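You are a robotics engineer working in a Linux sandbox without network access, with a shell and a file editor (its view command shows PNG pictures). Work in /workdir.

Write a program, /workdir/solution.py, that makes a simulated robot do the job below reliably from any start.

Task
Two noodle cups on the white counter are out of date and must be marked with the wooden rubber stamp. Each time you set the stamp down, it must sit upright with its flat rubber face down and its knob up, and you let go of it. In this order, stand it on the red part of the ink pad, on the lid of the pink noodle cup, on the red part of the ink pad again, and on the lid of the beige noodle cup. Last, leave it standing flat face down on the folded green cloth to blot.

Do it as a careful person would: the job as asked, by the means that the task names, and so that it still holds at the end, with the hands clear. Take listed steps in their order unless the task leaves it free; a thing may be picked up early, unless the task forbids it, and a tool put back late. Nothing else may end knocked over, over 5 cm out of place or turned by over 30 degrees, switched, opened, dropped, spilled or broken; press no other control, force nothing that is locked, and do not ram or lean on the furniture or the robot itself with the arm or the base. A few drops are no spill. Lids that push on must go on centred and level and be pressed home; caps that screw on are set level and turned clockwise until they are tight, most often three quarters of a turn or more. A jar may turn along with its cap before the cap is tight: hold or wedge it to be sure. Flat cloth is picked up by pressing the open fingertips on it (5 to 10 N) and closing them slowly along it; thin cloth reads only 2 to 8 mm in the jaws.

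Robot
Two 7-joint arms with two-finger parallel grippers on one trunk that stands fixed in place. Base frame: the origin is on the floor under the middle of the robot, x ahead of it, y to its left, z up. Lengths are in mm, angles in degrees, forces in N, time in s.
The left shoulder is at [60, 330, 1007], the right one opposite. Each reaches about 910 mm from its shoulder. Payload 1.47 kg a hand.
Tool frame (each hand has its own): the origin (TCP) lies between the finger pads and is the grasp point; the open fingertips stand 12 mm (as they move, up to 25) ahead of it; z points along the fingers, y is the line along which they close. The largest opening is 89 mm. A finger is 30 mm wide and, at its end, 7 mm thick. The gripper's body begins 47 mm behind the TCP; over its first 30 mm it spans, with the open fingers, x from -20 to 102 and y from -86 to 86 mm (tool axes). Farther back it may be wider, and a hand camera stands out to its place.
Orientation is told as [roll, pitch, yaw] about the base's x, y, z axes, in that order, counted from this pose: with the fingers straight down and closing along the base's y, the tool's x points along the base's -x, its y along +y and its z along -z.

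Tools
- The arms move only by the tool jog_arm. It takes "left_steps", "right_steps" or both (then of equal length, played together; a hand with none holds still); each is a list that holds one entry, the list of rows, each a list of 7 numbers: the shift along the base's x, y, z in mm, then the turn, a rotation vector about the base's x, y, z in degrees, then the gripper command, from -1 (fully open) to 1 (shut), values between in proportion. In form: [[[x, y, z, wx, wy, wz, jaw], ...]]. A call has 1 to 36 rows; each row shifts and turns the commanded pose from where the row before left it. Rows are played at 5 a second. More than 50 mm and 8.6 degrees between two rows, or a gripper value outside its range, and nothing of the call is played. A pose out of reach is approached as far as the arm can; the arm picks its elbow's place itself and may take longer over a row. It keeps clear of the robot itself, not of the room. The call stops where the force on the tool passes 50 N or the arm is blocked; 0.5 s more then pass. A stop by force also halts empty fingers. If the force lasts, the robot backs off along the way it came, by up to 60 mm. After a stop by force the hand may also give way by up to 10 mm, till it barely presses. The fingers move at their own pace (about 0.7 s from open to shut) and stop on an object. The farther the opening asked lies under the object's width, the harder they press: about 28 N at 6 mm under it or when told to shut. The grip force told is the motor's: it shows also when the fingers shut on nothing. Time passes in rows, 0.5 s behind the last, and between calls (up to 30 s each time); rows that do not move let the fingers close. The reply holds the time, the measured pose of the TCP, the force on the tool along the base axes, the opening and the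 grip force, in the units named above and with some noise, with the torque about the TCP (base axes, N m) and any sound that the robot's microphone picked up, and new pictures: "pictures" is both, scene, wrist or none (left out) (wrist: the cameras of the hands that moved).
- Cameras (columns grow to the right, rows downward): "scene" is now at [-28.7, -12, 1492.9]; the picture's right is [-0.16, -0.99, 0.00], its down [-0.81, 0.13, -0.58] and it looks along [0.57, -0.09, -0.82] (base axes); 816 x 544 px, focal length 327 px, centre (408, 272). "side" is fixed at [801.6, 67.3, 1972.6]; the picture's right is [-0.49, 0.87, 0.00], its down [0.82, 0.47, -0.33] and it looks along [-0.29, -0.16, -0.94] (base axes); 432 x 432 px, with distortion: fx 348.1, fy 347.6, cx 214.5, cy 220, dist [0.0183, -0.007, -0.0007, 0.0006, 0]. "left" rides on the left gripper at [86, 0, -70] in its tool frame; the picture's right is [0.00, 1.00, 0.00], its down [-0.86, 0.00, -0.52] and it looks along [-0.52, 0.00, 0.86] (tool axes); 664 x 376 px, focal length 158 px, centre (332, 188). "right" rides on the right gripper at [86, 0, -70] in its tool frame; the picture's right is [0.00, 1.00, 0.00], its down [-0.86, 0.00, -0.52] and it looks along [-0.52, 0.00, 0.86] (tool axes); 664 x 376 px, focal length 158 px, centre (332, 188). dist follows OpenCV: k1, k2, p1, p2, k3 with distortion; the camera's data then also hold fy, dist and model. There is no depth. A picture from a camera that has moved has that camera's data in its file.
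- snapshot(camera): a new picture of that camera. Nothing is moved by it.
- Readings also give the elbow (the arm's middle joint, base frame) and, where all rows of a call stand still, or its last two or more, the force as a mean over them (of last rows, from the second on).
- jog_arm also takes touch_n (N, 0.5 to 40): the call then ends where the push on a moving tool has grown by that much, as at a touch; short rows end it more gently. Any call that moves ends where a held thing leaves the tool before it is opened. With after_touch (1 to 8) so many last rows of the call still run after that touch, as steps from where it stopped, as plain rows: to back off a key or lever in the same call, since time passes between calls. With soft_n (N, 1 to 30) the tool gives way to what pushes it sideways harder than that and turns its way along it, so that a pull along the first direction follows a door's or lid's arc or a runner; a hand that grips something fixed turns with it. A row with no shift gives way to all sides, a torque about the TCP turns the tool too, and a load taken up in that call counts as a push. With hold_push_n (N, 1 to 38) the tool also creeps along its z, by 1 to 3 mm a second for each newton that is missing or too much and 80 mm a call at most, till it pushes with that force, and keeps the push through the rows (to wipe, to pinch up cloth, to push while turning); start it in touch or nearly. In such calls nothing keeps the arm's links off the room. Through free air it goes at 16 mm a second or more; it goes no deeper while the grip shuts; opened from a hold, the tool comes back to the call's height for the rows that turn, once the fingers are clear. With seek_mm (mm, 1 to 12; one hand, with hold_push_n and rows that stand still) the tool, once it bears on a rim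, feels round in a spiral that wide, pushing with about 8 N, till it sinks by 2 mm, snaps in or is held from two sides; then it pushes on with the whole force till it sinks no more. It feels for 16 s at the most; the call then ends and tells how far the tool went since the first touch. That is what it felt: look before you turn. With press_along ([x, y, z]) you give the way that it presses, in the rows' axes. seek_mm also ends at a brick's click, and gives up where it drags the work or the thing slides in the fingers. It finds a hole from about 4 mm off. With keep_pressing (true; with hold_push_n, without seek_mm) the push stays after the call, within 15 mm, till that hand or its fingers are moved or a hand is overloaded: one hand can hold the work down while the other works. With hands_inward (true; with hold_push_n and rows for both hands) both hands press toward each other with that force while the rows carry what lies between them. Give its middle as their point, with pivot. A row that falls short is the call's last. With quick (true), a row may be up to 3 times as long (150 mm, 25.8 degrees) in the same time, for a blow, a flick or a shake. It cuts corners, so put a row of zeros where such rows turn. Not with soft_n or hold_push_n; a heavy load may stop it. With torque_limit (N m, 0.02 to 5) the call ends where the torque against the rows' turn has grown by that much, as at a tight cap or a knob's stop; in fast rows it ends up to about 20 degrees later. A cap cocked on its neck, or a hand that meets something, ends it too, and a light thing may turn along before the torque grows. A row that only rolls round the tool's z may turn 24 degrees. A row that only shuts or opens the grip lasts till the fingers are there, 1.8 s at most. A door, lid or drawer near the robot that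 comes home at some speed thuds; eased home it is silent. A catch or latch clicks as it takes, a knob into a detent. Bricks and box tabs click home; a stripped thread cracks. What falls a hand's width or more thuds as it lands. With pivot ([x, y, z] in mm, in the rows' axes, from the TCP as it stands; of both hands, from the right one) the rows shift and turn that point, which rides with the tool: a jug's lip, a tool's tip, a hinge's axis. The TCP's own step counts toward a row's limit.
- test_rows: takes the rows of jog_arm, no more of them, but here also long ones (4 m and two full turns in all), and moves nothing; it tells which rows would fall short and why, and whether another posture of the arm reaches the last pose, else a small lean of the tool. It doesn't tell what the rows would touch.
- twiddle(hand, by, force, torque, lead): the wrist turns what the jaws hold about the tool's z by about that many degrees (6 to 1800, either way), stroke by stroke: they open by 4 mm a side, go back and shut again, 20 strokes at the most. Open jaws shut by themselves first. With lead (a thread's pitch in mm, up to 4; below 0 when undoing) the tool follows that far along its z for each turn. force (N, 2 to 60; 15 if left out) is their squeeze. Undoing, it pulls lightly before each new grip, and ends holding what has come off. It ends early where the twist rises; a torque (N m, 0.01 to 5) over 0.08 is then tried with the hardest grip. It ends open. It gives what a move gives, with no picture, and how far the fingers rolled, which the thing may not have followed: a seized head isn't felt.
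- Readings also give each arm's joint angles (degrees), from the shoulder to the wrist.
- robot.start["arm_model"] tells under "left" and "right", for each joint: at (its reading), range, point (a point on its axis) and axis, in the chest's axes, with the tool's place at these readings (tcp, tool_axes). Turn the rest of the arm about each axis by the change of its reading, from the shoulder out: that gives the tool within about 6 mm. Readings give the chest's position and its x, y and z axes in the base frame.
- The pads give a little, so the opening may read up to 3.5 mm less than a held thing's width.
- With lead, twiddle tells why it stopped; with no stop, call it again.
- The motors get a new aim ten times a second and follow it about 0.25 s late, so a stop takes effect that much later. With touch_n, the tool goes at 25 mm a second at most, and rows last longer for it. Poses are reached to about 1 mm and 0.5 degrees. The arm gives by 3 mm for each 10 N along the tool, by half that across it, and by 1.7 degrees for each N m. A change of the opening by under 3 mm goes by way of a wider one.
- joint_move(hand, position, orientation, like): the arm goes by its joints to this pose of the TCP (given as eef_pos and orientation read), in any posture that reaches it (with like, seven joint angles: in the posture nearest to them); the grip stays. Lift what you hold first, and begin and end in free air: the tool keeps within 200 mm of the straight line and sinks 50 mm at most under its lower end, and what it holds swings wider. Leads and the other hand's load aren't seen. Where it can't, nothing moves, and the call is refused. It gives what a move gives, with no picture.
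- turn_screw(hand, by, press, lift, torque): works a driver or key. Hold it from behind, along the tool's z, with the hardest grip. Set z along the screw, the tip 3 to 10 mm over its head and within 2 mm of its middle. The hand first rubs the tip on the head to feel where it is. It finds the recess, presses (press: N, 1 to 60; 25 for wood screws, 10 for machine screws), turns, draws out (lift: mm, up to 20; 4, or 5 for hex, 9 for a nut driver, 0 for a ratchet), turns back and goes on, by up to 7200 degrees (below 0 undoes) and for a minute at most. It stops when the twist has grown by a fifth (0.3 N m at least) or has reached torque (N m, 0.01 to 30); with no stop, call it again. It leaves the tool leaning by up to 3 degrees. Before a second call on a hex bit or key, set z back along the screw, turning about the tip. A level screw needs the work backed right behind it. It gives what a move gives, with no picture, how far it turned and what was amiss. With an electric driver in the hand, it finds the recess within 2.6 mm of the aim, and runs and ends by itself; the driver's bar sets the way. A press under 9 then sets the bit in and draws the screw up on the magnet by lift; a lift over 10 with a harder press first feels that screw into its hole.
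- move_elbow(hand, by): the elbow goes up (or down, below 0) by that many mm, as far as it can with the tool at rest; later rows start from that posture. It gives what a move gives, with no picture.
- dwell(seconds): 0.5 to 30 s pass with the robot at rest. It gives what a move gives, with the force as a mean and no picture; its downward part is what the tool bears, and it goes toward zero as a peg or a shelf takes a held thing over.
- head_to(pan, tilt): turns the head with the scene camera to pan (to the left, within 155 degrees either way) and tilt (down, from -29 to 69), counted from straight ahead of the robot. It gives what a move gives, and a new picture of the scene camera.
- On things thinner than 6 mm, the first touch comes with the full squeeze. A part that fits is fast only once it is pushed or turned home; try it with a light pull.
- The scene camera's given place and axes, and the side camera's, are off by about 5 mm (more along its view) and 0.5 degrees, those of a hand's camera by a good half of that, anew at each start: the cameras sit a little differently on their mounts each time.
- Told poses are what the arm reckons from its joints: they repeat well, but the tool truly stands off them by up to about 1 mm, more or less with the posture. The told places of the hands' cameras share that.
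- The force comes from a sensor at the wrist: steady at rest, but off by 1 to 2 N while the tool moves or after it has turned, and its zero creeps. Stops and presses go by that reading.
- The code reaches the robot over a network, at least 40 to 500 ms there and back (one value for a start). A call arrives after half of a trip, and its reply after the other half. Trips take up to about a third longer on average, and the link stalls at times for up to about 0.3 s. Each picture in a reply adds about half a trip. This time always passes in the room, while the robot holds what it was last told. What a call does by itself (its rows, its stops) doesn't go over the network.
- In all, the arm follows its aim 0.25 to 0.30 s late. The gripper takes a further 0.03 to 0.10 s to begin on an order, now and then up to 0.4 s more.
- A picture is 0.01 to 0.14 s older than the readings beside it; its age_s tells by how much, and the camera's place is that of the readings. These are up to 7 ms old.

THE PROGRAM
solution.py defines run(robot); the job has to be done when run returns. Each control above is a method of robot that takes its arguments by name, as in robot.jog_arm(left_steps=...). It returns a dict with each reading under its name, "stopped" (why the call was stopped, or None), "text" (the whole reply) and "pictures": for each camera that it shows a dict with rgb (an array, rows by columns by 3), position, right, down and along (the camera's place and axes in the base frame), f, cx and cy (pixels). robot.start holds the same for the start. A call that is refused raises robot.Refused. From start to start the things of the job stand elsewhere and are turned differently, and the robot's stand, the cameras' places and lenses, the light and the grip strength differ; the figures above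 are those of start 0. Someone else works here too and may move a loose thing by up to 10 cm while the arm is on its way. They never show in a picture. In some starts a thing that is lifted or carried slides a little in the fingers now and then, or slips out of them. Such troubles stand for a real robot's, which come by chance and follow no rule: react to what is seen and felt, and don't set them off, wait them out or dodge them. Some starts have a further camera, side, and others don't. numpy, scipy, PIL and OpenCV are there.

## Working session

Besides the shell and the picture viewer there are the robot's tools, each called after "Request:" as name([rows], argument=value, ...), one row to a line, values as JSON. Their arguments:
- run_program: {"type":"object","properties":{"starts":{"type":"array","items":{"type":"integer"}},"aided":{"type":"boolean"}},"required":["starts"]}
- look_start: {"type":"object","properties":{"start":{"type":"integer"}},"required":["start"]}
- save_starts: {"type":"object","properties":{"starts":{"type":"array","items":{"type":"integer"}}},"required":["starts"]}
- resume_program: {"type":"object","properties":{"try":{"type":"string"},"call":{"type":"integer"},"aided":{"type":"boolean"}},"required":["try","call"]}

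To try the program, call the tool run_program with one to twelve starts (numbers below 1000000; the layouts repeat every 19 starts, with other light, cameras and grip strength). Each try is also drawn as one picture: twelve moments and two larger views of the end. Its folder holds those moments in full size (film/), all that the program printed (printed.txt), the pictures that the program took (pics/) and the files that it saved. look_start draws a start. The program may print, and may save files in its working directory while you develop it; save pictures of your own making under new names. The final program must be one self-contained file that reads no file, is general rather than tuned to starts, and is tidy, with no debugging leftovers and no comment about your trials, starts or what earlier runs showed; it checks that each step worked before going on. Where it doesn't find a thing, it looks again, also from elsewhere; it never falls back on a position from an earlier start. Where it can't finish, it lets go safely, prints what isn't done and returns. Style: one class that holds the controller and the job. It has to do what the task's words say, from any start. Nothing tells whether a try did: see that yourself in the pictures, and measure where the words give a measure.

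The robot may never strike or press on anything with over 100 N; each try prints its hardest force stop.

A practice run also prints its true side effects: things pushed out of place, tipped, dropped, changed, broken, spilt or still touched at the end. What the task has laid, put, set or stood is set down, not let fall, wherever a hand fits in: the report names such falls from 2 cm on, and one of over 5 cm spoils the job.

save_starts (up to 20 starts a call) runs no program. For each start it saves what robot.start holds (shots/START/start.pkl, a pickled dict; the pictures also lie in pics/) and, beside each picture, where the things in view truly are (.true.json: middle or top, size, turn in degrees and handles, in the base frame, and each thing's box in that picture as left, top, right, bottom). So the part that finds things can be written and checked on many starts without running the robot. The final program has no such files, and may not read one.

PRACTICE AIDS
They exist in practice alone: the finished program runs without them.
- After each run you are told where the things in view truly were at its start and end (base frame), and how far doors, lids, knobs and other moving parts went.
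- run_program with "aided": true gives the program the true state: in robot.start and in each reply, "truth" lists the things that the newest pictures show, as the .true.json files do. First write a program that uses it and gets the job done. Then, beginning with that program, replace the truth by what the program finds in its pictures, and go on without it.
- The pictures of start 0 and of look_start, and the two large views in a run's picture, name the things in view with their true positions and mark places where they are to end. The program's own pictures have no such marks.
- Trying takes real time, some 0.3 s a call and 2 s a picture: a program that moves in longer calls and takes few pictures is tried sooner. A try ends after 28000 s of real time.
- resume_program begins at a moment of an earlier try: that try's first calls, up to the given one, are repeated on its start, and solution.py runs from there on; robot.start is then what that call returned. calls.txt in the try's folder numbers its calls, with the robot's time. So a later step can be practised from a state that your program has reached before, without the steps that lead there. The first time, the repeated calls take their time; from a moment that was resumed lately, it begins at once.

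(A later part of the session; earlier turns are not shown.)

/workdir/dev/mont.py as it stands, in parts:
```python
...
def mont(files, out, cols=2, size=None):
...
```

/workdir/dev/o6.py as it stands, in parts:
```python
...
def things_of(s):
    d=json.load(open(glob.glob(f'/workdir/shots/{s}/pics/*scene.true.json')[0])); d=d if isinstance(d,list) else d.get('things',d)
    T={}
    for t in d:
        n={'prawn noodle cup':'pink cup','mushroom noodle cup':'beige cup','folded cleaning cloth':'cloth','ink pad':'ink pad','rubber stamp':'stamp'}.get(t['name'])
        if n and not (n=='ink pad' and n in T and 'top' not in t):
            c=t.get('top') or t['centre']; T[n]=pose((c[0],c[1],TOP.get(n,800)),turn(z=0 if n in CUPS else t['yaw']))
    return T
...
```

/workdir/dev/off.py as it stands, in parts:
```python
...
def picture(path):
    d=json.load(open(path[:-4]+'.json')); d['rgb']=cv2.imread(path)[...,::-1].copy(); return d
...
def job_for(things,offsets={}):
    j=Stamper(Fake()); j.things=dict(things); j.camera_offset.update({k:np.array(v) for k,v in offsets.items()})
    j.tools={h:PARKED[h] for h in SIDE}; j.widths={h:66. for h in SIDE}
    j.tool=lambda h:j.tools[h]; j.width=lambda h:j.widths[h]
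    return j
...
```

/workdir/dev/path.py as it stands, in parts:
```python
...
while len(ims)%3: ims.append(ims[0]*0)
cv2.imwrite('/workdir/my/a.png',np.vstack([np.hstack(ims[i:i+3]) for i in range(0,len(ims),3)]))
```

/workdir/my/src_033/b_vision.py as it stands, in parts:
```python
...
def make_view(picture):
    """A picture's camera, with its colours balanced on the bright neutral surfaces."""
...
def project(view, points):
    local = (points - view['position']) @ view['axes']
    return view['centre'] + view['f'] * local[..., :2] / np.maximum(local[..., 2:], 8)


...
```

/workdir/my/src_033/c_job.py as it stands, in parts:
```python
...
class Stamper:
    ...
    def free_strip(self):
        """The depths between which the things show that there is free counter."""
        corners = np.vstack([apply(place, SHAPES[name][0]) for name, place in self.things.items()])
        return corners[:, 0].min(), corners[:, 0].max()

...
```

```bash
cd /workdir && cat src/a_geometry.py; cat dev/o6.py; cat build.sh
```

```text
"""Mark two noodle cups with a rubber stamp, inking it before each, then blot it on the cloth.

Things are found by fitting their outlines to colour maps of the pictures. For each step a
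grip is chosen that the arm can use both where the stamp is and where it has to go; where no
arm reaches both, the stamp is passed from hand to hand in the air. It is carried low and well
within the counter; if it falls, it is looked for, drawn into the open if need be, and taken up
again. Poses are 4 x 4 matrices in the base frame, in mm; angles are in degrees.
"""
from itertools import islice, permutations, product

import cv2
import numpy as np
from numpy.linalg import inv, norm
from scipy.ndimage import maximum_filter1d
from scipy.optimize import minimize
from scipy.spatial.transform import Rotation

STEPS = ('ink pad', 'pink cup', 'ink pad', 'beige cup', 'cloth')
CUPS = ('pink cup', 'beige cup')
ROUNDS_PER_STEP = 12

COUNTER, LID = 800., 912.
TOP = {'ink pad': 814., 'pink cup': LID, 'beige cup': LID, 'cloth': 820.}
# Seen from above, each thing is a box with rounded corners: half length, half width, radius.
FOOTPRINT = {'ink pad': (45, 26, 10), 'pink cup': (0, 0, 72), 'beige cup': (0, 0, 72),
             'cloth': (65, 65, 15)}
OPEN_PAD = (20, 73, 35)  # with its lid, on whichever side that lies
WORK_AREA = np.array([[400., -760.], [1000., 560.]])

SIDE = {'left': 1, 'right': -1}
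OTHER = {'left': 'right', 'right': 'left'}
SHOULDER = {hand: np.array([60., 330. * side, 1007.]) for hand, side in SIDE.items()}
REST_POSTURE = [0, -30, 0, 120, 0, 70, 0]
WRIST_BEHIND_TCP, WRIST_OFFSET, ARM_LENGTH = 247., 76., 642.
FULL_OPENING = 89.
HAND_CAMERA = np.array([86., 0., -70.])
UNTURNED_TOOL = np.diag([-1., 1., -1.])
UP = np.array([0., 0., 1.])

# The stamp's frame: origin in the middle of the rubber face, x along the block, z to the knob.
MIDDLE = np.array([0., 0., 33.])
BLOCK = (-31, 31, -16, 16, 0, 18)
# It is held by its knob, or by the ends or the sides of its block: a point midway between the
# jaws, the width and the jaws' opening.
HOLD = {'knob': np.array([0., 0., 61.]), 'ends': np.array([0., 0., 11.]),
        'sides': np.array([0., 0., 9.])}
WIDTH = {'knob': 31., 'ends': 62., 'sides': 32.}
OPENING = {'knob': 66., 'ends': FULL_OPENING, 'sides': 52.}
NEXT_PART = {'knob': 'ends', 'ends': 'knob', 'sides': 'knob'}  # for the hand that takes over


# ---------------------------------------------------------------- geometry

def pose(position=(0, 0, 0), rotation=np.eye(3)):
    result = np.eye(4)
    result[:3, :3], result[:3, 3] = rotation, position
    return result


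def turn(x=0., y=0., z=0.):
    return Rotation.from_rotvec([x, y, z], degrees=True).as_matrix()


def aim(heading, tilt):
    """Tool axes with the fingers tilted from straight down toward heading, camera on top."""
    return turn(z=heading) @ turn(y=-tilt) @ np.diag([1., -1., -1.])


def shifted(poses, by):
    result = np.array(poses)
    result[..., :3, 3] += by
    return result


def raised(poses, by):
    return shifted(poses, np.multiply.outer(by, UP))


def apply(poses, points):
    """Points (P x 3) as carried by one pose, or by each of many."""
    return points @ np.swapaxes(poses[..., :3, :3], -1, -2) + poses[..., None, :3, 3]


def step_between(a, b):
    """Shift and rotation vector that lead from pose a to pose b."""
    spin = Rotation.from_matrix(b[:3, :3] @ a[:3, :3].T).as_rotvec(degrees=True)
    return np.r_[b[:3, 3] - a[:3, 3], spin]


def between(a, b, count=9):
    step = step_between(a, b)
    return [pose(a[:3, 3] + part * step[:3], turn(*part * step[3:]) @ a[:3, :3])
            for part in np.linspace(0, 1, count)]


def distance(a, b):
    return norm(a[..., :3, 3] - b[..., :3, 3], axis=-1)


def twist(a, b):
    """The angle of the turn that leads from one orientation to the other."""
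    trace = (a[..., :3, :3] * b[..., :3, :3]).sum((-1, -2))
    return np.degrees(np.arccos(np.clip((trace - 1) / 2, -1, 1)))


def unit(vectors):
    return vectors / (norm(vectors, axis=-1, keepdims=True) + 1e-9)


def angle(a, b):
    return np.degrees(np.arccos(np.clip((unit(a) * unit(b)).sum(-1), -1, 1)))


def bearing(vectors):
    return np.degrees(np.arctan2(vectors[..., 1], vectors[..., 0]))


def box_points(box, spacing=np.inf):
    """A grid on the surface of a box given as (x0, x1, y0, y1, z0, z1)."""
    low, high = np.sort(np.reshape(box, (3, 2)).astype(float)).T
    axes = [np.linspace(a, b, 2 + int((b - a) / spacing)) for a, b in zip(low, high)]
    grid = np.stack(np.meshgrid(*axes), -1).reshape(-1, 3)
    return grid[((grid == low) | (grid == high)).any(1)]


def box_distance(points, box):
    low, high = np.sort(np.reshape(box, (3, 2))).T
    return norm(points - np.clip(points, low, high), axis=-1)


def lathe(*profile, sides=20):
    """Points of a round body given by (radius, height) pairs."""
    a = np.linspace(0, 2 * np.pi, sides, endpoint=False)
    return np.vstack([np.c_[r * np.cos(a), r * np.sin(a), np.full(sides, z)] for r, z in profile])


def outside(points, place, footprint):
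    """How far points lie outside a footprint, as seen from above."""
    local = np.abs((points[..., :2] - place[:2, 3]) @ place[:2, :2])
    return norm(np.maximum(local - footprint[:2], 0), axis=-1) - footprint[2]


# ---------------------------------------------------------------- the hand and the stamp

def fingertip(opening):
    """How far the fingertips stand ahead of the TCP."""
    return np.sqrt(55 ** 2 - (opening / 2 - 9) ** 2) - 30


def hand_boxes(opening):
    """Finger plates, finger backs, links, palm, body, camera and its bracket, in tool axes."""
    y, tip = opening / 2, fingertip(opening)
    finger = [(-15, 15, y, y + 8, tip - 38, tip),
              (-10, 10, y + 2, y + 14, tip - 55, tip - 30),
              (-16, 16, y - 4, y + 26, tip - 66, tip - 44),
              (-16, 16, 10, y + 42, -85, tip - 60)]
    both = [(x0, x1, s * y0, s * y1, z0, z1) for x0, x1, y0, y1, z0, z1 in finger for s in (1, -1)]
    return both + [(-23, 23, -48, 48, -78, -46), (-42, 42, -48, 48, -190, -78),
                   (70, 104, -17, 17, -92, -55), (40, 90, -9, 9, -130, -88)]


def hand_balls(*openings):
    """The hand and the wrist at these openings as balls (x, y, z, radius) to be kept clear."""
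    parts = [(lathe((WRIST_OFFSET, -WRIST_BEHIND_TCP), sides=8), 58)]
    for opening in openings:
        boxes = hand_boxes(opening)
        parts += [(box_points(box), 3) for box in boxes[:4]]
        parts += [(box_points(box, 60), 8) for box in boxes[4:]]
    return np.unique(np.vstack([np.c_[points, np.full(len(points), radius)]
                                for points, radius in parts]), axis=0)


def load_balls(part, held):
    """The hand with the stamp, held by this part and at this pose in tool axes, as balls."""
    stamp = np.c_[apply(held, STAMP_POINTS), np.full(len(STAMP_POINTS), 5)]
    return np.vstack([BALLS[part], stamp])


def grips_on(part):
    """Tool poses in the stamp's frame that hold this part, and how awkward each one is.

    Those tilted by more than 90 degrees come from the rubber's side, for a fallen stamp.
    """
    grips, costs, tip = [], [], fingertip(WIDTH[part])
    if part == 'knob':
        for heading, tilt in product(range(0, 360, 15),
                                     (10, 20, 28, 36, 44, 52, 60, 70, 80, 90, 102, 114, 126)):
            axes = aim(heading, tilt)
            grips.append(pose(HOLD[part] - 10 * axes[:, 2], axes))
            costs.append(min(((tilt - 26) / 25) ** 2, 9))
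    elif part == 'ends':
        for side, tilt in product((1, -1), (45, 58, 70, 76, 83, 90, 102, 114, 126, 140, 155, 170)):
            axes = aim(90 * side, tilt)
            position = ([0, 9 * side, 4] - axes @ [-15, 0, tip] if tilt <= 90
                        else HOLD[part] - (tip - 8) * axes[:, 2])
            grips.append(pose(position, axes))
            costs.append(4 + min(((tilt - 74) / 15) ** 2, 2))
    else:
        for side, tilt in product((1, -1), range(70, 171, 12)):
            axes = aim(90 - 90 * side, tilt)
            grips.append(pose(HOLD[part] - [20 * side, 0, 0] - (tip - 9) * axes[:, 2], axes))
            costs.append(11)
    grips = np.vstack([grips, np.array(grips) @ pose(rotation=turn(z=180))])
    costs = np.r_[costs, np.add(costs, 2)]  # the second half has the camera below
    boxes = hand_boxes(WIDTH[part])[0 if part == 'knob' else 4:]
    block = apply(inv(grips), box_points(BLOCK, 8))
    free = np.min([box_distance(block, box).min(1) for box in boxes], axis=0) > 2
    return grips[free], costs[free]


def upper_side(stamp):
    """Points on that side of the block which faces up most, 8 mm or more from its edges."""
    up = stamp[2, :3]
    normal = np.sign(up) * (np.abs(up) == np.abs(up).max())
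    core = box_points(np.add(BLOCK, (8, -8) * 3), 16)
    heights = core @ normal
    return apply(stamp, core[heights == heights.max()] + 8 * normal)


def pointing_at(points):
    """Poses of the shut hand, leaning every way, with its lowest edge on one of the points."""
    edges = {0: (-15, 0), 90: (0, 7), -90: (0, -7)}
    return np.array([pose(point, aim(heading, tilt) @ turn(z=roll)) @ pose((-x, -y, -fingertip(0)))
                     for point in points for heading in range(0, 360, 20)
                     for tilt in (15, 30, 45, 60) for roll, (x, y) in edges.items()])


def cup_gap(cup, tools, balls):
    """How near these balls come to a cup's tapering wall."""
    local = apply(tools, balls[:, :3]) - cup[:3, 3]
    wall = norm(local[..., :2], axis=-1) - 68 - .17 * np.minimum(local[..., 2], 0)
    return (np.maximum(wall, local[..., 2] - 3) - balls[:, 3]).min(-1)


def hands_fit(grips, margin):
    """Whether, with these two grips (by part), either hand can come or go while the other holds."""
    def boxes(opening, way):
        return [(*box[:4], box[4] - way, box[5])
                for box in hand_boxes(opening) + [(-70, 70, -70, 70, -320, -190)]]

    for (moving, first), (holding, second) in permutations(grips.items()):
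        if angle(first[:3, 2], second[:3, 2]) < 70:
            return False
        points = np.vstack([box_points(box, 9 if box[5] > -20 else 22)
                            for box in boxes(WIDTH[holding], 0)])
        points = apply(inv(first) @ second, points)
        if any(box_distance(points, box).min() < margin for box in boxes(OPENING[moving], 60)):
            return False
    return True


def easy_pose(hand, positions):
    """The orientations that suit an arm best at these positions."""
    outward = unit((positions - SHOULDER[hand]) * [1, 1, 0])
    axes = outward, np.cross(UP, outward), np.broadcast_to(UP, outward.shape)
    return np.stack(axes, -1) @ aim(0, 28)


def strain(hand, tools, height=LID + 95):
    """How hard these tool poses are for an arm, there and lifted to the height; inf if too far."""
    along, easy = tools[..., :3, 2], easy_pose(hand, tools[..., :3, 3])
    stretch = 0
    for places in (tools, raised(tools, np.maximum(height - tools[..., 2, 3], 0))):
        to_shoulder = SHOULDER[hand] - places[..., :3, 3] + WRIST_BEHIND_TCP * along
        inward = unit(to_shoulder - along * (to_shoulder * along).sum(-1, keepdims=True))
        stretch = np.maximum(stretch, norm(to_shoulder - WRIST_OFFSET * inward, axis=-1))
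    cost = ((angle(along, easy[..., 2]) / 35) ** 2 + (twist(tools, easy) / 60) ** 2
            + (np.maximum(stretch - 590, 0) / 40) ** 2)
    return np.where(stretch < ARM_LENGTH, cost, np.inf)


def best_first(costs, count=10):
    """Indices of some finite costs: the lowest ones, then ever more thinly spread."""
    order = np.argsort(costs, axis=None)[:np.isfinite(costs).sum()]
    ranks = np.unique((1.6 ** np.arange(count)).astype(int) - 1)
    return order[ranks[ranks < len(order)]]


def backed(tool, way):
    return tool @ pose((0, 0, -way))


GRIPS = {part: grips_on(part) for part in WIDTH}
BALLS = {part: hand_balls(WIDTH[part], OPENING[part]) for part in WIDTH}
SHUT_BALLS = hand_balls(0)
PARKED = {hand: pose((380, 480 * side, 1130), aim(0, 30)) for hand, side in SIDE.items()}
STAMP_POINTS = np.vstack([box_points(BLOCK), lathe((16, 61), (8, 77), sides=8)])
# Orientations of the stamp for passing it from hand to hand: upright, or leaning any way.
PASSING = np.array([turn(z=yaw) for yaw in range(0, 360, 15)]
                   + [turn(z=yaw) @ turn(x=lean) @ turn(z=spin) for lean in (35, 70, 105)
                      for yaw in range(0, 360, 30) for spin in range(0, 360, 45)])
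# Its orientations, in tool axes, after swinging round its knob between the jaws.
SWINGS = np.array([pose(rotation=turn(y=swing) @ turn(x=lean) @ turn(z=spin))
                   for swing in range(0, 360, 20) for lean in (-25, 0, 25)
                   for spin in range(0, 180, 30)])
RUBBER = box_points((-29, 29, -14, 14, 0, 0))


# offline: low routes on all layouts
from off import *
import glob, time
def things_of(s):
    d=json.load(open(glob.glob(f'/workdir/shots/{s}/pics/*scene.true.json')[0])); d=d if isinstance(d,list) else d.get('things',d)
    T={}
    for t in d:
        n={'prawn noodle cup':'pink cup','mushroom noodle cup':'beige cup','folded cleaning cloth':'cloth','ink pad':'ink pad','rubber stamp':'stamp'}.get(t['name'])
        if n and not (n=='ink pad' and n in T and 'top' not in t):
            c=t.get('top') or t['centre']; T[n]=pose((c[0],c[1],TOP.get(n,800)),turn(z=0 if n in CUPS else t['yaw']))
    return T
if __name__=='__main__':
  ims=[]; tot=np.zeros(3)
  for s in range(19):
    T=things_of(s); st=T.pop('stamp'); j=job_for(T); j.can_follow=lambda *a:True; j.park=lambda h:None
    im=np.full((200,400,3),255,np.uint8); px=lambda p:(int(190-p[1]/2.8),int(200-(p[0]-420)/2.6))
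    for n,P in T.items(): cv2.polylines(im,[cv2.convexHull(np.array([px(p) for p in apply(P,SHAPES[n][0])]))],True,(0,0,0))
    for target in STEPS:
        j.stamp=st; j.holder=None; hand,part,grip=j.choose_grip(target)
        j.holder,j.part,j.held,j.stamp=hand,part,inv(grip),None; j.tools[hand]=raised(st@grip,20)
        spot=j.choose_spot(target)
        if spot is None: break
        st=T[target]@spot; g=st@grip; g=raised(g,20-j.clearance(g,load_balls(part,j.held),margin=12))
        c=time.process_time(); low=j.low_route(j.route(hand,g)); c=time.process_time()-c
        P=np.array([(t@j.held)[:3,3] for t in [j.tools[hand]]+low])
        for a,b in zip(P,P[1:]):
            hi=max(a[2],b[2])>870; onlid=min(outside((a+b)/2,T[c],(0,0,45)) for c in CUPS)<0
            tot[0 if not hi else 1 if onlid else 2]+=norm((a-b)[:2])
            cv2.line(im,px(a),px(b),(0,0,255) if hi else (0,160,0),1)
        j.tools[hand]=raised(g,100)
    cv2.putText(im,str(s),(3,15),0,.5,(0,0,0)); ims.append(im)
  print(tot/19,c); mont(ims,'/workdir/my/low.png',3)
#!/bin/sh
# ./build.sh -> clean solution.py ; ./build.sh dev [extra.py] -> with harness
cd /workdir
cat src/a_geometry.py src/b_vision.py src/c_job.py > solution.py
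if [ "$1" = dev ]; then cat dev/harness.py $2 >> solution.py; fi
python3 -m py_compile solution.py && wc -l solution.py
```

```bash
cd /workdir && cd dev && time python3 o6.py; cat off.py | head -60; cat ../src/b_vision.py
```

```text
[706.11 206.9  785.28] 0.07233992300000125
import json, sys, types, numpy as np, cv2
sys.path.insert(0,'/workdir/dev')
src=''.join(open(f'/workdir/src/{f}').read() for f in ('a_geometry.py','b_vision.py','c_job.py'))
exec(compile(src,'sol','exec'),globals())
np.set_printoptions(suppress=True,linewidth=200,precision=2)
CAM=np.array([[0,-.8575,-.5145],[1,0,0],[0,-.5145,.8575]])
def picture(path):
    d=json.load(open(path[:-4]+'.json')); d['rgb']=cv2.imread(path)[...,::-1].copy(); return d
class Fake:
    Refused=KeyError
    def __init__(s): s.start={'pictures':{}}
    def snapshot(s,camera): return {'pictures':{camera:s.pic}}
def job_for(things,offsets={}):
    j=Stamper(Fake()); j.things=dict(things); j.camera_offset.update({k:np.array(v) for k,v in offsets.items()})
    j.tools={h:PARKED[h] for h in SIDE}; j.widths={h:66. for h in SIDE}
    j.tool=lambda h:j.tools[h]; j.width=lambda h:j.widths[h]
    return j
def look(j,path,width=66.):
    cam=path[:-4].split('_')[-1]; p=j.robot.pic=picture(path)
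    j.tools={h:PARKED[h] for h in SIDE}
    if cam in SIDE:
        A=np.column_stack([p['right'],p['down'],p['along']]); R=A@CAM.T
        j.tools[cam]=pose(np.array(p['position'])-R@[86,0,-70],R); j.widths[cam]=width
    v=j.look(cam); v['rgb']=p['rgb']; return v
def show(view,name,place,size=300):
    w=window_on(view,name,place); m=outline(w,name,place)
    shift=(.5-w['corner'])*w['scale']-.5; warp=np.array([[w['scale'],0,shift[0]],[0,w['scale'],shift[1]]])
    a=cv2.warpAffine(view['rgb'][...,::-1].copy(),warp,(200,200))
    b=np.dstack([(1-w['shown'])*120,np.maximum(w['weight'],0)*255,np.maximum(-w['weight'],0)*160]).astype(np.uint8)
    cs,_=cv2.findContours(m,cv2.RETR_LIST,cv2.CHAIN_APPROX_NONE)
    for i in (a,b): cv2.drawContours(i,cs,-1,(255,255,0),1)
    o=np.hstack([a,b]); cv2.putText(o,f'{match(view,name,place):.2f}',(3,15),0,.5,(0,255,255),1)
    return o
from mont import mont
import pickle
def load(run): return pickle.load(open(f'/workdir/runs/{run}/looks.pkl','rb'))
def job_at(rec):
    j=Stamper(Fake()); j.things=dict(rec['things']); j.stamp=rec['stamp']; j.holder,j.part,j.held=rec['holder'],rec['part'],rec['held']
    j.camera_offset=rec['offs']; j.readings=rec['readings']; return j
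def view_of(rec,j=None):
    j=j or job_at(rec); j.readings=rec['readings']; p=dict(rec['pic']); p['rgb']=cv2.imdecode(p['rgb'],1); j.robot.pic=p
    v=j.look(rec['camera']); v['rgb']=p['rgb']; return v
exec(open('/workdir/dev/x_drop.py').read().split('def _setup')[0])
true_pose=_true_pose
# ---------------------------------------------------------------- vision

# Outlines are unions of convex parts. A thing to stand the stamp on has its origin on its top.
CUP_SHAPE = [lathe((66, 0), (47, COUNTER - LID), sides=32)]
SHAPES = {
    'ink pad': [box_points((-50, 50, -31, 31, 0, 0))],
    'pink cup': CUP_SHAPE,
    'beige cup': CUP_SHAPE,
    'cloth': [box_points((-76, 76, -76, 76, -16, -3))],
    'stamp': [box_points((-29.7, 29.7, -14.3, 14.3, 1, 16.5)),
              lathe((8.5, 16), (7.7, 37), sides=10),
              lathe((7.7, 37), (14.4, 56.5), (15.1, 62.5), (12.3, 70.5), (8, 75), (.5, 77))],
}
# The corners of the stamp's paper label, clockwise as seen from outside.
LABEL = np.array([[-25, 15, 6], [25, 15, 6], [25, 15, 15], [-25, 15, 15.]])
# At rest it stands, lies on a long side, or lies on the end of its block and on its knob.
LEANS = (turn(), turn(x=90), turn(x=-90), turn(y=110))
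OPEN_FINGERS = [np.array([(x, side * y, z) for x in (-14.7, 14.7) for y, z in (
    (44.6, 10.3), (51.9, 10.3), (44.6, -28), (53.4, -28))]) for side in (1, -1)]

# Hue and saturation after white balance: first what a thing surely is, then what it may be
# (print on the cups, red light thrown back on the wood). Before a plain background the
# stamp's red rubber and its thin edges count too.
COLOURS = {
    'stamp': ((19, 36, .33, .70), (8, 38, .30, .75)),
    'whole stamp': ((-4, 38, .26, .78), (-12, 42, .19, .85)),
    'ink pad': ((-6, 10, .38, .92), (-8, 12, .22, .95)),
    'pink cup': ((-30, -2, .14, .46), (-30, 48, .085, .80)),
    'beige cup': ((27, 47, .13, .37), (5, 50, .085, .80)),
    'cloth': ((100, 140, .19, .60), (90, 150, .15, .70)),
}
GOOD_MATCH = .75


def make_view(picture):
    """A picture's camera, with its colours balanced on the bright neutral surfaces."""
    rgb = picture['rgb']
    if picture.get('dist') is not None:
        lens = np.array([[picture['f'], 0, picture['cx']],
                         [0, picture.get('fy', picture['f']), picture['cy']], [0, 0, 1]])
        rgb = cv2.undistort(rgb, lens, np.array(picture['dist'], float))
    rgb = cv2.GaussianBlur(rgb.astype(np.float32) + 1, (0, 0), .6)
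    some = rgb[::4, ::4].reshape(-1, 3)
    neutral = some[(some.max(1) < 250) & (some.min(1) > 50) & (some.max(1) < 1.3 * some.min(1))]
    if len(neutral) < 100:
        neutral = some
    white = np.median(neutral[neutral.sum(1) >= np.median(neutral.sum(1))], axis=0)
    hue, saturation, value = cv2.split(cv2.cvtColor(rgb / white, cv2.COLOR_RGB2HSV))
    return {'position': np.array(picture['position'], float),
            'axes': np.column_stack([picture['right'], picture['down'], picture['along']]),
            'f': picture['f'], 'centre': np.array([picture['cx'], picture['cy']]),
            'hue': (hue + 60) % 360 - 60, 'saturation': saturation, 'value': value,
            'plain': np.zeros(value.shape, np.uint8), 'covers': [], 'maps': {}}


def colour_map(view, name):
    """Per pixel: 1 for the thing's colour, -1 for another, 0 where it tells nothing."""
    def within(hue_low, hue_high, low, high):
        hue, saturation = view['hue'], view['saturation']
        return np.clip(np.minimum(np.minimum(hue - hue_low, hue_high - hue) / 2,
                                  np.minimum(saturation - low, high - saturation) / .035), -1, 1)

    if name not in view['maps']:
        sure, possible = COLOURS[name]
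        weight = np.maximum(within(*sure), np.minimum(within(*possible), 0))
        view['maps'][name] = weight * (view['value'] > .13)
    return view['maps'][name]


def depth(view, points):
    return (points - view['position']) @ view['axes'][:, 2]


def project(view, points):
    local = (points - view['position']) @ view['axes']
    return view['centre'] + view['f'] * local[..., :2] / np.maximum(local[..., 2:], 8)


def at_height(view, pixel, z):
    """The point at height z that shows at this pixel."""
    ray = view['axes'] @ np.r_[(pixel - view['centre']) / view['f'], 1]
    return view['position'] + ray * (z - view['position'][2]) / min(ray[2], -1e-3)


def paint(canvas, pixels, value=1):
    corners = np.round((np.clip(pixels, -2000, 3000) - .5) * 16).astype(np.int32)
    cv2.fillConvexPoly(canvas, cv2.convexHull(corners), value, shift=4)


def range_to(view, name, place):
    return norm(apply(place, np.vstack(SHAPES[name])).mean(0) - view['position'])


def grown(mask, pixels):
    return cv2.dilate(mask, np.ones((2 * pixels + 1,) * 2, np.uint8))


def silhouette(view, parts, place):
    mask = np.zeros(view['value'].shape, np.uint8)
    for points in (apply(place, part) for part in parts):
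        if depth(view, points).min() > 8:
            paint(mask, project(view, points))
    return mask


def cover(view, name, parts, place, brightest=np.inf):
    """Notes the pixels that these convex parts may hide, but for those too bright for them."""
    mask = grown(silhouette(view, parts, place), 1) & (view['value'] < brightest)
    nearness = range_to(view, name, place) if name in SHAPES else 0
    view['covers'].append((name, nearness, grown(mask, 1)))


def window_on(view, name, place):
    """An enlarged cut of the colour map round the thing; hidden pixels tell nothing against it."""
    def cut(image):
        return cv2.warpAffine(image, np.c_[scale * np.eye(2), shift], (200, 200))

    pixels = project(view, apply(place, np.vstack(SHAPES[name])))
    low, high = pixels.min(0), pixels.max(0)
    size = np.clip((high - low).max(), 8, 600)
    corner, scale = (low + high) / 2 - .85 * size, 200 / (1.7 * size)
    shift = (.5 - corner) * scale - .5
    weight = cut(colour_map(view, name))
    if name == 'stamp':  # thin streaks of its colour are print on a cup
        solid = cv2.morphologyEx(weight, cv2.MORPH_OPEN, np.ones((7, 7), np.uint8))
        weight = np.where(cut(view['plain']), cut(colour_map(view, 'whole stamp')),
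                          np.minimum(weight, np.maximum(solid, 0)))
    shown, farness = cut(np.ones_like(view['plain'])), range_to(view, name, place)
    for other, nearness, mask in view['covers']:
        if other != name and nearness < farness:
            hidden = cut(mask) > 0
            shown[hidden] = 0
            weight[hidden] = 0 if other in CUPS else np.maximum(weight[hidden], 0)
    return {'view': view, 'corner': corner, 'scale': scale, 'shown': shown, 'weight': weight}


def outline(window, name, place):
    """The mask of the thing's own colour in a window, if it stood at this place."""
    def pixels(points):
        return (project(window['view'], apply(place, points)) - window['corner']) * window['scale']

    mask = np.zeros((200, 200), np.uint8)
    paint(mask, pixels(SHAPES[name][0]))
    if name == 'stamp' and cv2.contourArea(pixels(LABEL).astype(np.float32), oriented=True) > 0:
        paint(mask, pixels(LABEL), 0)
    for part in SHAPES[name][1:]:
        paint(mask, pixels(part))
    return mask


def match(view, name, place, least_shown=.3, if_hidden=0.):
    """How well the picture agrees with the thing at this place, from 0 to 1."""
    window = window_on(view, name, place)
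    inside = outline(window, name, place)
    shown = (inside * np.maximum(window['shown'], window['weight'])).sum()
    if shown <= least_shown * inside.sum():
        return if_hidden
    around = grown(inside, 12) - inside
    right, wrong = np.maximum(window['weight'], 0), np.maximum(-window['weight'], 0)
    hits = (right * inside).sum()
    misses = (wrong * inside).sum() + (right * around).sum()
    return float(hits / max(hits + misses, (.8 if name == 'stamp' else .5) * shown))


def descend(cost, count, sizes=(1., -.5)):
    """Looks for the least cost near zero, with a fresh simplex of each given size."""
    x = np.zeros(count)
    for size in sizes:
        simplex = x + np.vstack([np.zeros(count), size * np.eye(count)])
        x = minimize(cost, x, method='Nelder-Mead', options={
            'initial_simplex': simplex, 'xatol': .03, 'fatol': 1e-3, 'maxfev': 70 * count}).x
    return x


def camera_offset(view, tool, brightness):
    """How far a hand camera sits off its told place (tool axes), by the dark open fingers."""
    pixels = project(view, apply(tool, np.vstack(OPEN_FINGERS)))
    corner = np.maximum(pixels.min(0) - [25, 18], 0).astype(int)
    width, height = (np.ptp(pixels, axis=0) * [1, .65] + [50, 18]).astype(int)
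    cut = cv2.GaussianBlur(brightness.astype(np.float32), (0, 0), .5)
    cut = cut[corner[1]:corner[1] + height, corner[0]:corner[0] + width]
    dark = np.percentile(cut, 6) + 1
    level = (dark + np.maximum(grown(cut, 4), 2.5 * dark)) / 2
    weight = np.clip((level - cut) / (.6 * (level - dark)), -1, 1).astype(np.float32)
    weight = cv2.resize(weight, None, fx=3, fy=3)

    def misfit(x):
        mask = np.zeros(weight.shape, np.uint8)
        for finger in OPEN_FINGERS:
            paint(mask, 3 * (project(view, apply(tool, finger - 3 * x)) - corner))
        return .001 * x @ x - np.vdot(weight, mask) / 25000

    return 3 * descend(misfit, 3, (1., -.5, .3))


def fit(views, name, guess, leeway, axes=np.eye(3), pivot=MIDDLE):
    """Moves the thing till its outline fits the pictures.

    leeway holds the likely errors of the guess along the given axes and about them (through
    the pivot, a point of the thing), 0 for none.
    """
    free = np.flatnonzero(leeway)
    windows = [window_on(view, name, guess) for view in views]
    area = sum(float(outline(w, name, guess).sum()) for w in windows) + 1
    pivot = apply(guess, pivot[None])[0]

    def moved(x):
        step = np.zeros(6)
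        step[free] = x * np.asarray(leeway)[free]
        spin = turn(*axes @ step[3:])
        return pose(pivot + axes @ step[:3] - spin @ pivot, spin) @ guess

    def misfit(x):
        place = moved(x)
        gain = sum(np.vdot(w['weight'], outline(w, name, place)) for w in windows)
        return .003 * x @ x - gain / area

    return moved(descend(misfit, len(free)))


def fit_stamp(views, guess, leeway, **about):
    """The stamp fitted with its label to either side, as (agreement, pose)."""
    found = []
    for half_turn in (np.eye(4), pose(rotation=turn(z=180))):
        place = fit(views, 'stamp', guess @ half_turn, leeway, **about)
        found.append((min(match(view, 'stamp', place) for view in views), place @ half_turn))
    return max(found, key=lambda pair: pair[0])


def sliding(spread, name='stamp'):
    """The leeway of a thing that may have slid on what it rests on."""
    return spread, spread, 0, 0, 0, 0 if name in CUPS else 1.5 * spread


def blobs(view, name, height, area):
    """Middle pixels of the patches of the thing's colour that suit its place and its area."""
    mask = (cv2.GaussianBlur(colour_map(view, name), (0, 0), 1.2) > .15).astype(np.uint8)
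    mask = cv2.morphologyEx(mask, cv2.MORPH_CLOSE, np.ones((5, 5), np.uint8))
    _, _, stats, middles = cv2.connectedComponentsWithStats(mask)
    for count, pixel in zip(stats[1:, cv2.CC_STAT_AREA], middles[1:] + .5):
        point = at_height(view, pixel, height)
        share = count * (depth(view, point) / view['f']) ** 2 / area
        if .15 < share < 4 and (np.clip(point[:2], *WORK_AREA) == point[:2]).all():
            yield pixel


def locate(view, name, last=None):
    """The pose of the pad, a cup or the cloth: near its last one, else anywhere; or None."""
    if last is not None:
        place = fit([view], name, last, sliding(6, name))
        if distance(place, last) < 20 and match(view, name, place) > GOOD_MATCH:
            return place
    middle = TOP[name] - (35 if name in CUPS else 0)
    best, found = GOOD_MATCH, None
    for pixel in blobs(view, name, middle, np.prod(np.ptp(SHAPES[name][0], axis=0)[:2])):
        point = np.r_[at_height(view, pixel, middle)[:2], TOP[name]]
        if last is not None and norm(point - last[:3, 3]) > 260:
            continue
        guesses = [pose(point, turn(z=yaw)) for yaw in range(0, 1 if name in CUPS else 180, 15)]
        place = max(guesses, key=lambda guess: match(view, name, guess))
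        for spread in (15, 6):
            place = fit([view], name, place, sliding(spread, name))
        agreement = match(view, name, place, least_shown=.6)
        if agreement > best:
            best, found = agreement, place
    return found


def resting_pose(view, pixel, floor, lean):
    """The stamp, leaning so, turned and slid on the floor to cover the colour near a pixel."""
    def placed(pixel, yaw):
        rotation = turn(z=yaw) @ lean
        return pose(at_height(view, pixel, height) - rotation @ MIDDLE, rotation)

    height = floor - ((STAMP_POINTS - MIDDLE) @ lean.T)[:, 2].min()
    window, best = window_on(view, 'stamp', placed(pixel, 45)), (-np.inf, None)
    weight = np.pad(window['weight'], 30)[::2, ::2].astype(np.float32)
    for yaw in range(0, 360, 15):
        mask = outline(window, 'stamp', placed(pixel, yaw))[::2, ::2].astype(np.float32)
        _, gain, _, at = cv2.minMaxLoc(cv2.matchTemplate(weight, mask, cv2.TM_CCORR))
        if gain > best[0]:
            best = gain, placed(pixel + (2 * np.array(at) - 30) / window['scale'], yaw)
    return best[1]


def search_stamp(views, things, near, radius):
    """Likely poses of the stamp at rest on the counter or on a thing, with their agreement."""
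    view, found = views[0], []
    for name, floor in [(None, COUNTER)] + [(name, TOP[name]) for name in things]:
        for pixel in blobs(view, 'stamp', floor + 25, 2200):
            point = at_height(view, pixel, floor + 25)
            off = {other: outside(point, things[other], FOOTPRINT[other]) for other in things}
            buried = any(off[other] < -22 and TOP[other] > floor for other in things)
            if buried or off.get(name, 0) > 10 or norm((point - near)[:2]) > radius:
                continue
            for lean in LEANS:
                guess = resting_pose(view, pixel, floor, lean)
                if match(view, 'stamp', guess) > .3:
                    found.append(fit_stamp(views, guess, sliding(6)))
    return sorted(found, key=lambda pair: -pair[0])


def stamp_near(views, things, point):
    """The stamp's best pose near a point, as (agreement, pose); it may lean on something."""
    found = search_stamp(views, things, point, 150)
    leaning = [fit_stamp(views, guess, (5, 5, 8, 14, 14, 10)) for _, guess in found[:3]]
    found += [(agreement - .06, place) for agreement, place in leaning]
    return max(found, key=lambda pair: pair[0], default=(0, None))


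real	0m51.397s
user	0m46.587s
sys	0m4.918s
```

View /workdir/my/low.png

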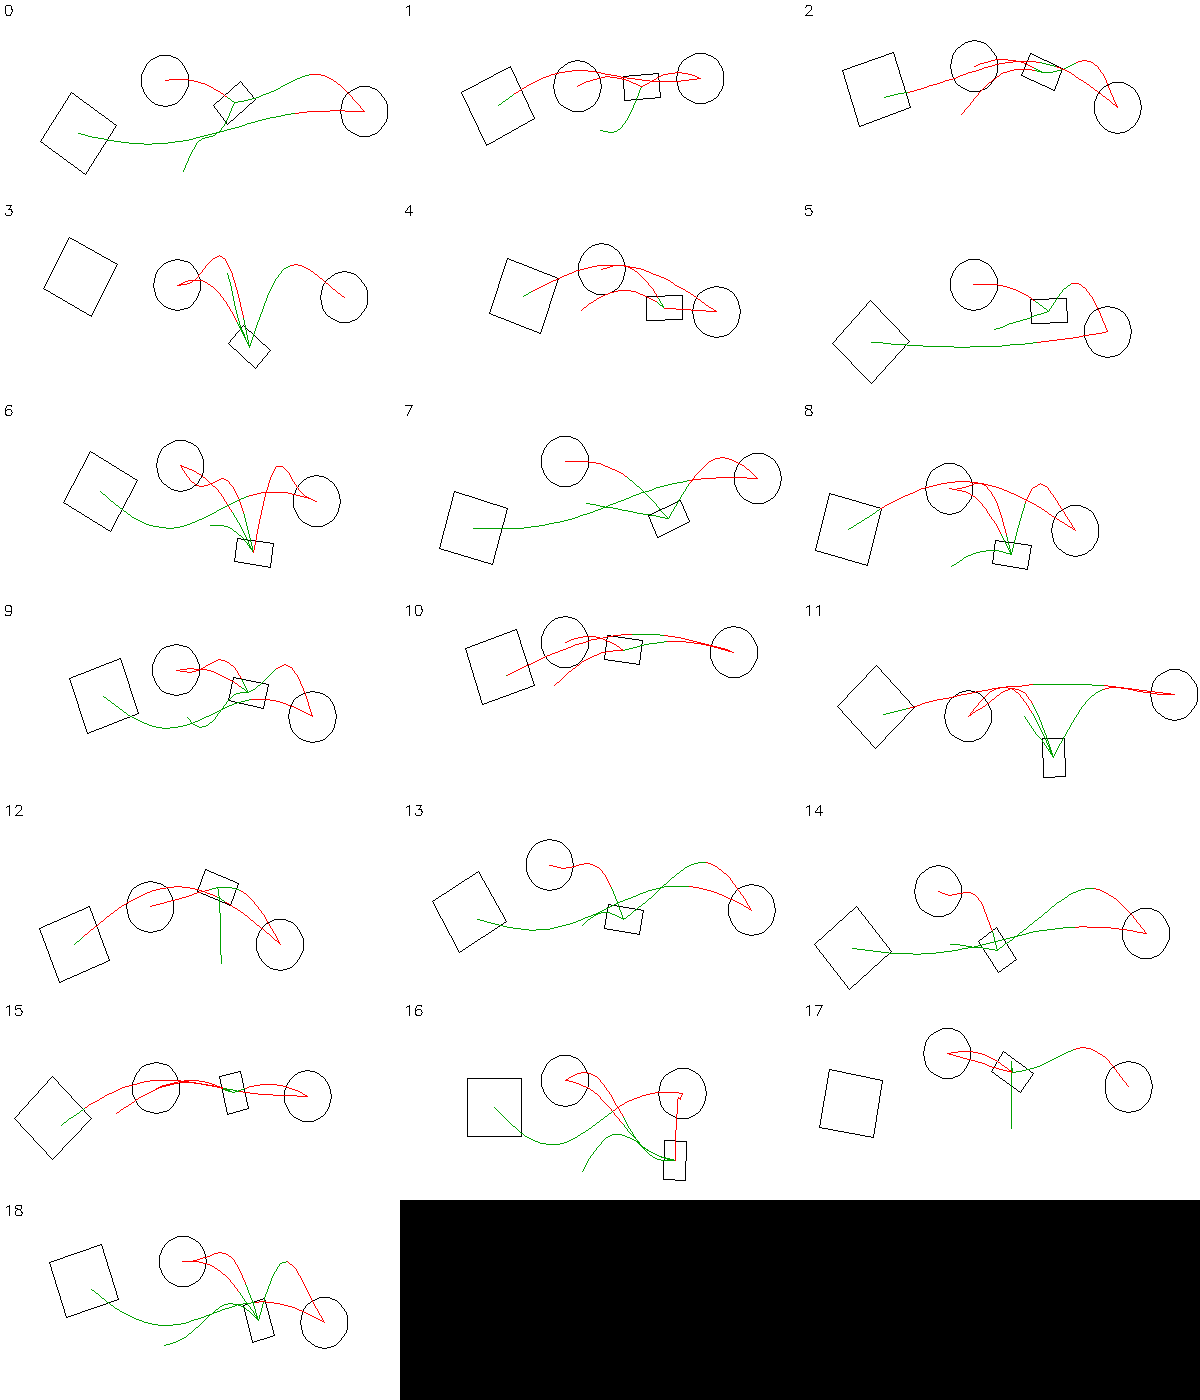

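```bash
cd /workdir/dev && cat cam.py mont.py; ls ../runs/033_start150 ../runs/033_start150/pics | head -30; cat ../runs/033_start150/printed.txt; ls ../shots/17/pics; cat ../shots/17/pics/*scene.true.json | head -c 2500
```

```text
import numpy as np
def project(p, X):
    d=np.asarray(X,float)-p['position']
    z=d@p['along']
    return np.stack([p['cx']+p['f']*(d@p['right'])/z, p['cy']+p['f']*(d@p['down'])/z],-1)
def onplane(p,uv,z):
    uv=np.asarray(uv,float)
    r=p['along']+((uv[...,:1]-p['cx'])*p['right']+(uv[...,1:]-p['cy'])*p['down'])/p['f']
    return p['position']+r*((z-p['position'][2])/r[...,2:])
def ortho(p,c,half,z,s):
    import cv2
    g=np.arange(-half,half,1/s)
    X,Y=np.meshgrid(-g,-g,indexing='ij')
    uv=project(p,np.stack([X+c[0],Y+c[1],X*0+z],-1)).astype(np.float32)
    return cv2.remap(p['rgb'],uv[...,0]-.5,uv[...,1]-.5,cv2.INTER_CUBIC)[:,:,::-1].copy()
import sys, cv2, numpy as np
def mont(files, out, cols=2, size=None):
    ims=[cv2.imread(f) if isinstance(f,str) else f for f in files]
    W=max(i.shape[1] for i in ims); H=max(i.shape[0] for i in ims)
    res=[]
    for f,i in zip(files,ims):
        c=np.zeros((H,W,3),np.uint8); c[:i.shape[0],:i.shape[1]]=i
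        if isinstance(f,str): cv2.putText(c,f.split('/')[-1][:-4],(5,H-8),0,.6,(0,255,255),2)
        res.append(c)
    while len(res)%cols: res.append(res[0]*0)
    m=np.vstack([np.hstack(res[k:k+cols]) for k in range(0,len(res),cols)])
    if size: m=cv2.resize(m,None,fx=size,fy=size,interpolation=cv2.INTER_AREA if size<1 else cv2.INTER_CUBIC)
    cv2.imwrite(out,m)
if __name__=='__main__':
    mont(sys.argv[3:], sys.argv[1], int(sys.argv[2]))
../runs/033_start150:
calls.txt
film
film.png
pics
printed.txt
solution.py

../runs/033_start150/pics:
000_left.json
000_left.png
000_right.json
000_right.png
000_scene.json
000_scene.png
000_side.json
000_side.png
002_left.json
002_left.png
005_right.json
005_right.png
006_scene.json
006_scene.png
007_scene.json
007_scene.png
008_scene.json
008_scene.png
012_right.json
012_right.png
015_right.json
On the way to the cloth: the stamp slipped out of the fingers.
Stopped: the stamp is not to be found within reach. Not done: standing the stamp on the cloth
000_left.json
000_left.png
000_left.true.json
000_right.json
000_right.png
000_right.true.json
000_scene.json
000_scene.png
000_scene.true.json
000_side.json
000_side.png
000_side.true.json
{"time_s": 0.0, "things": [{"name": "rubber stamp", "centre": [607.0, -61.0, 839.0], "size": [62.0, 32.0, 78.0], "yaw": 174.0, "tilt": 0, "foot_top_z": [800.0, 878.0], "handles": [[607.0, -61.0, 861.0]], "box": [432, 351, 444, 380]}, {"name": "ink pad", "top": [752.0, -62.0, 814.0], "size": [96.0, 58.0], "yaw": -124.0}, {"name": "prawn noodle cup", "centre": [801.0, 120.0, 856.0], "size": [132.0, 132.0, 112.0], "yaw": -2.0, "tilt": 0, "foot_top_z": [800.0, 912.0], "box": [372, 287, 404, 332]}, {"name": "mushroom noodle cup", "centre": [714.0, -388.0, 856.0], "size": [132.0, 132.0, 112.0], "yaw":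 -179.0, "tilt": 0, "foot_top_z": [800.0, 912.0], "box": [523, 314, 572, 360]}, {"name": "folded cleaning cloth", "centre": [670.0, 388.0, 810.0], "size": [161.0, 168.0, 20.0], "yaw": -10.0, "tilt": 0, "foot_top_z": [799.0, 821.0], "box": [256, 327, 316, 373]}]}
```

```bash
cd /workdir/dev && cat > o9.py <<'E'
# ortho views of the counter in all layouts with the estimated free strip
from off import *
from o6 import things_of
import glob
ims=[]
for s in list(range(19)):
    runs=[r for r in sorted(glob.glob('/workdir/runs/02[016]_start1*')+glob.glob('/workdir/runs/033_start1*')) if int(r.split('start')[1])%19==s]
    f=sorted(glob.glob(runs[-1]+'/pics/*_scene.png'))[2]
    v=make_view(picture(f)); rgb=picture(f)['rgb']
    X,Y=np.meshgrid(np.arange(1050,400,-3.),np.arange(700,-800,-3.),indexing='ij')
    uv=project(v,np.stack([X,Y,X*0+800],-1)).astype(np.float32)
    im=cv2.remap(rgb,uv[...,0]-.5,uv[...,1]-.5,cv2.INTER_LINEAR)[...,::-1].copy()
    T=things_of(s); T.pop('stamp'); j=job_for(T); fr,bk=j.free_strip()
    for x,c in ((fr,(0,0,255)),(bk,(255,0,0))): cv2.line(im,(0,int((1050-x)/3)),(500,int((1050-x)/3)),c,1)
    cv2.putText(im,f'{s} {fr:.0f}',(3,15),0,.5,(0,255,255)); ims.append(im)
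mont(ims,'/workdir/my/a.png',3)
E
python3 o9.py
```

```text
(no output)
```

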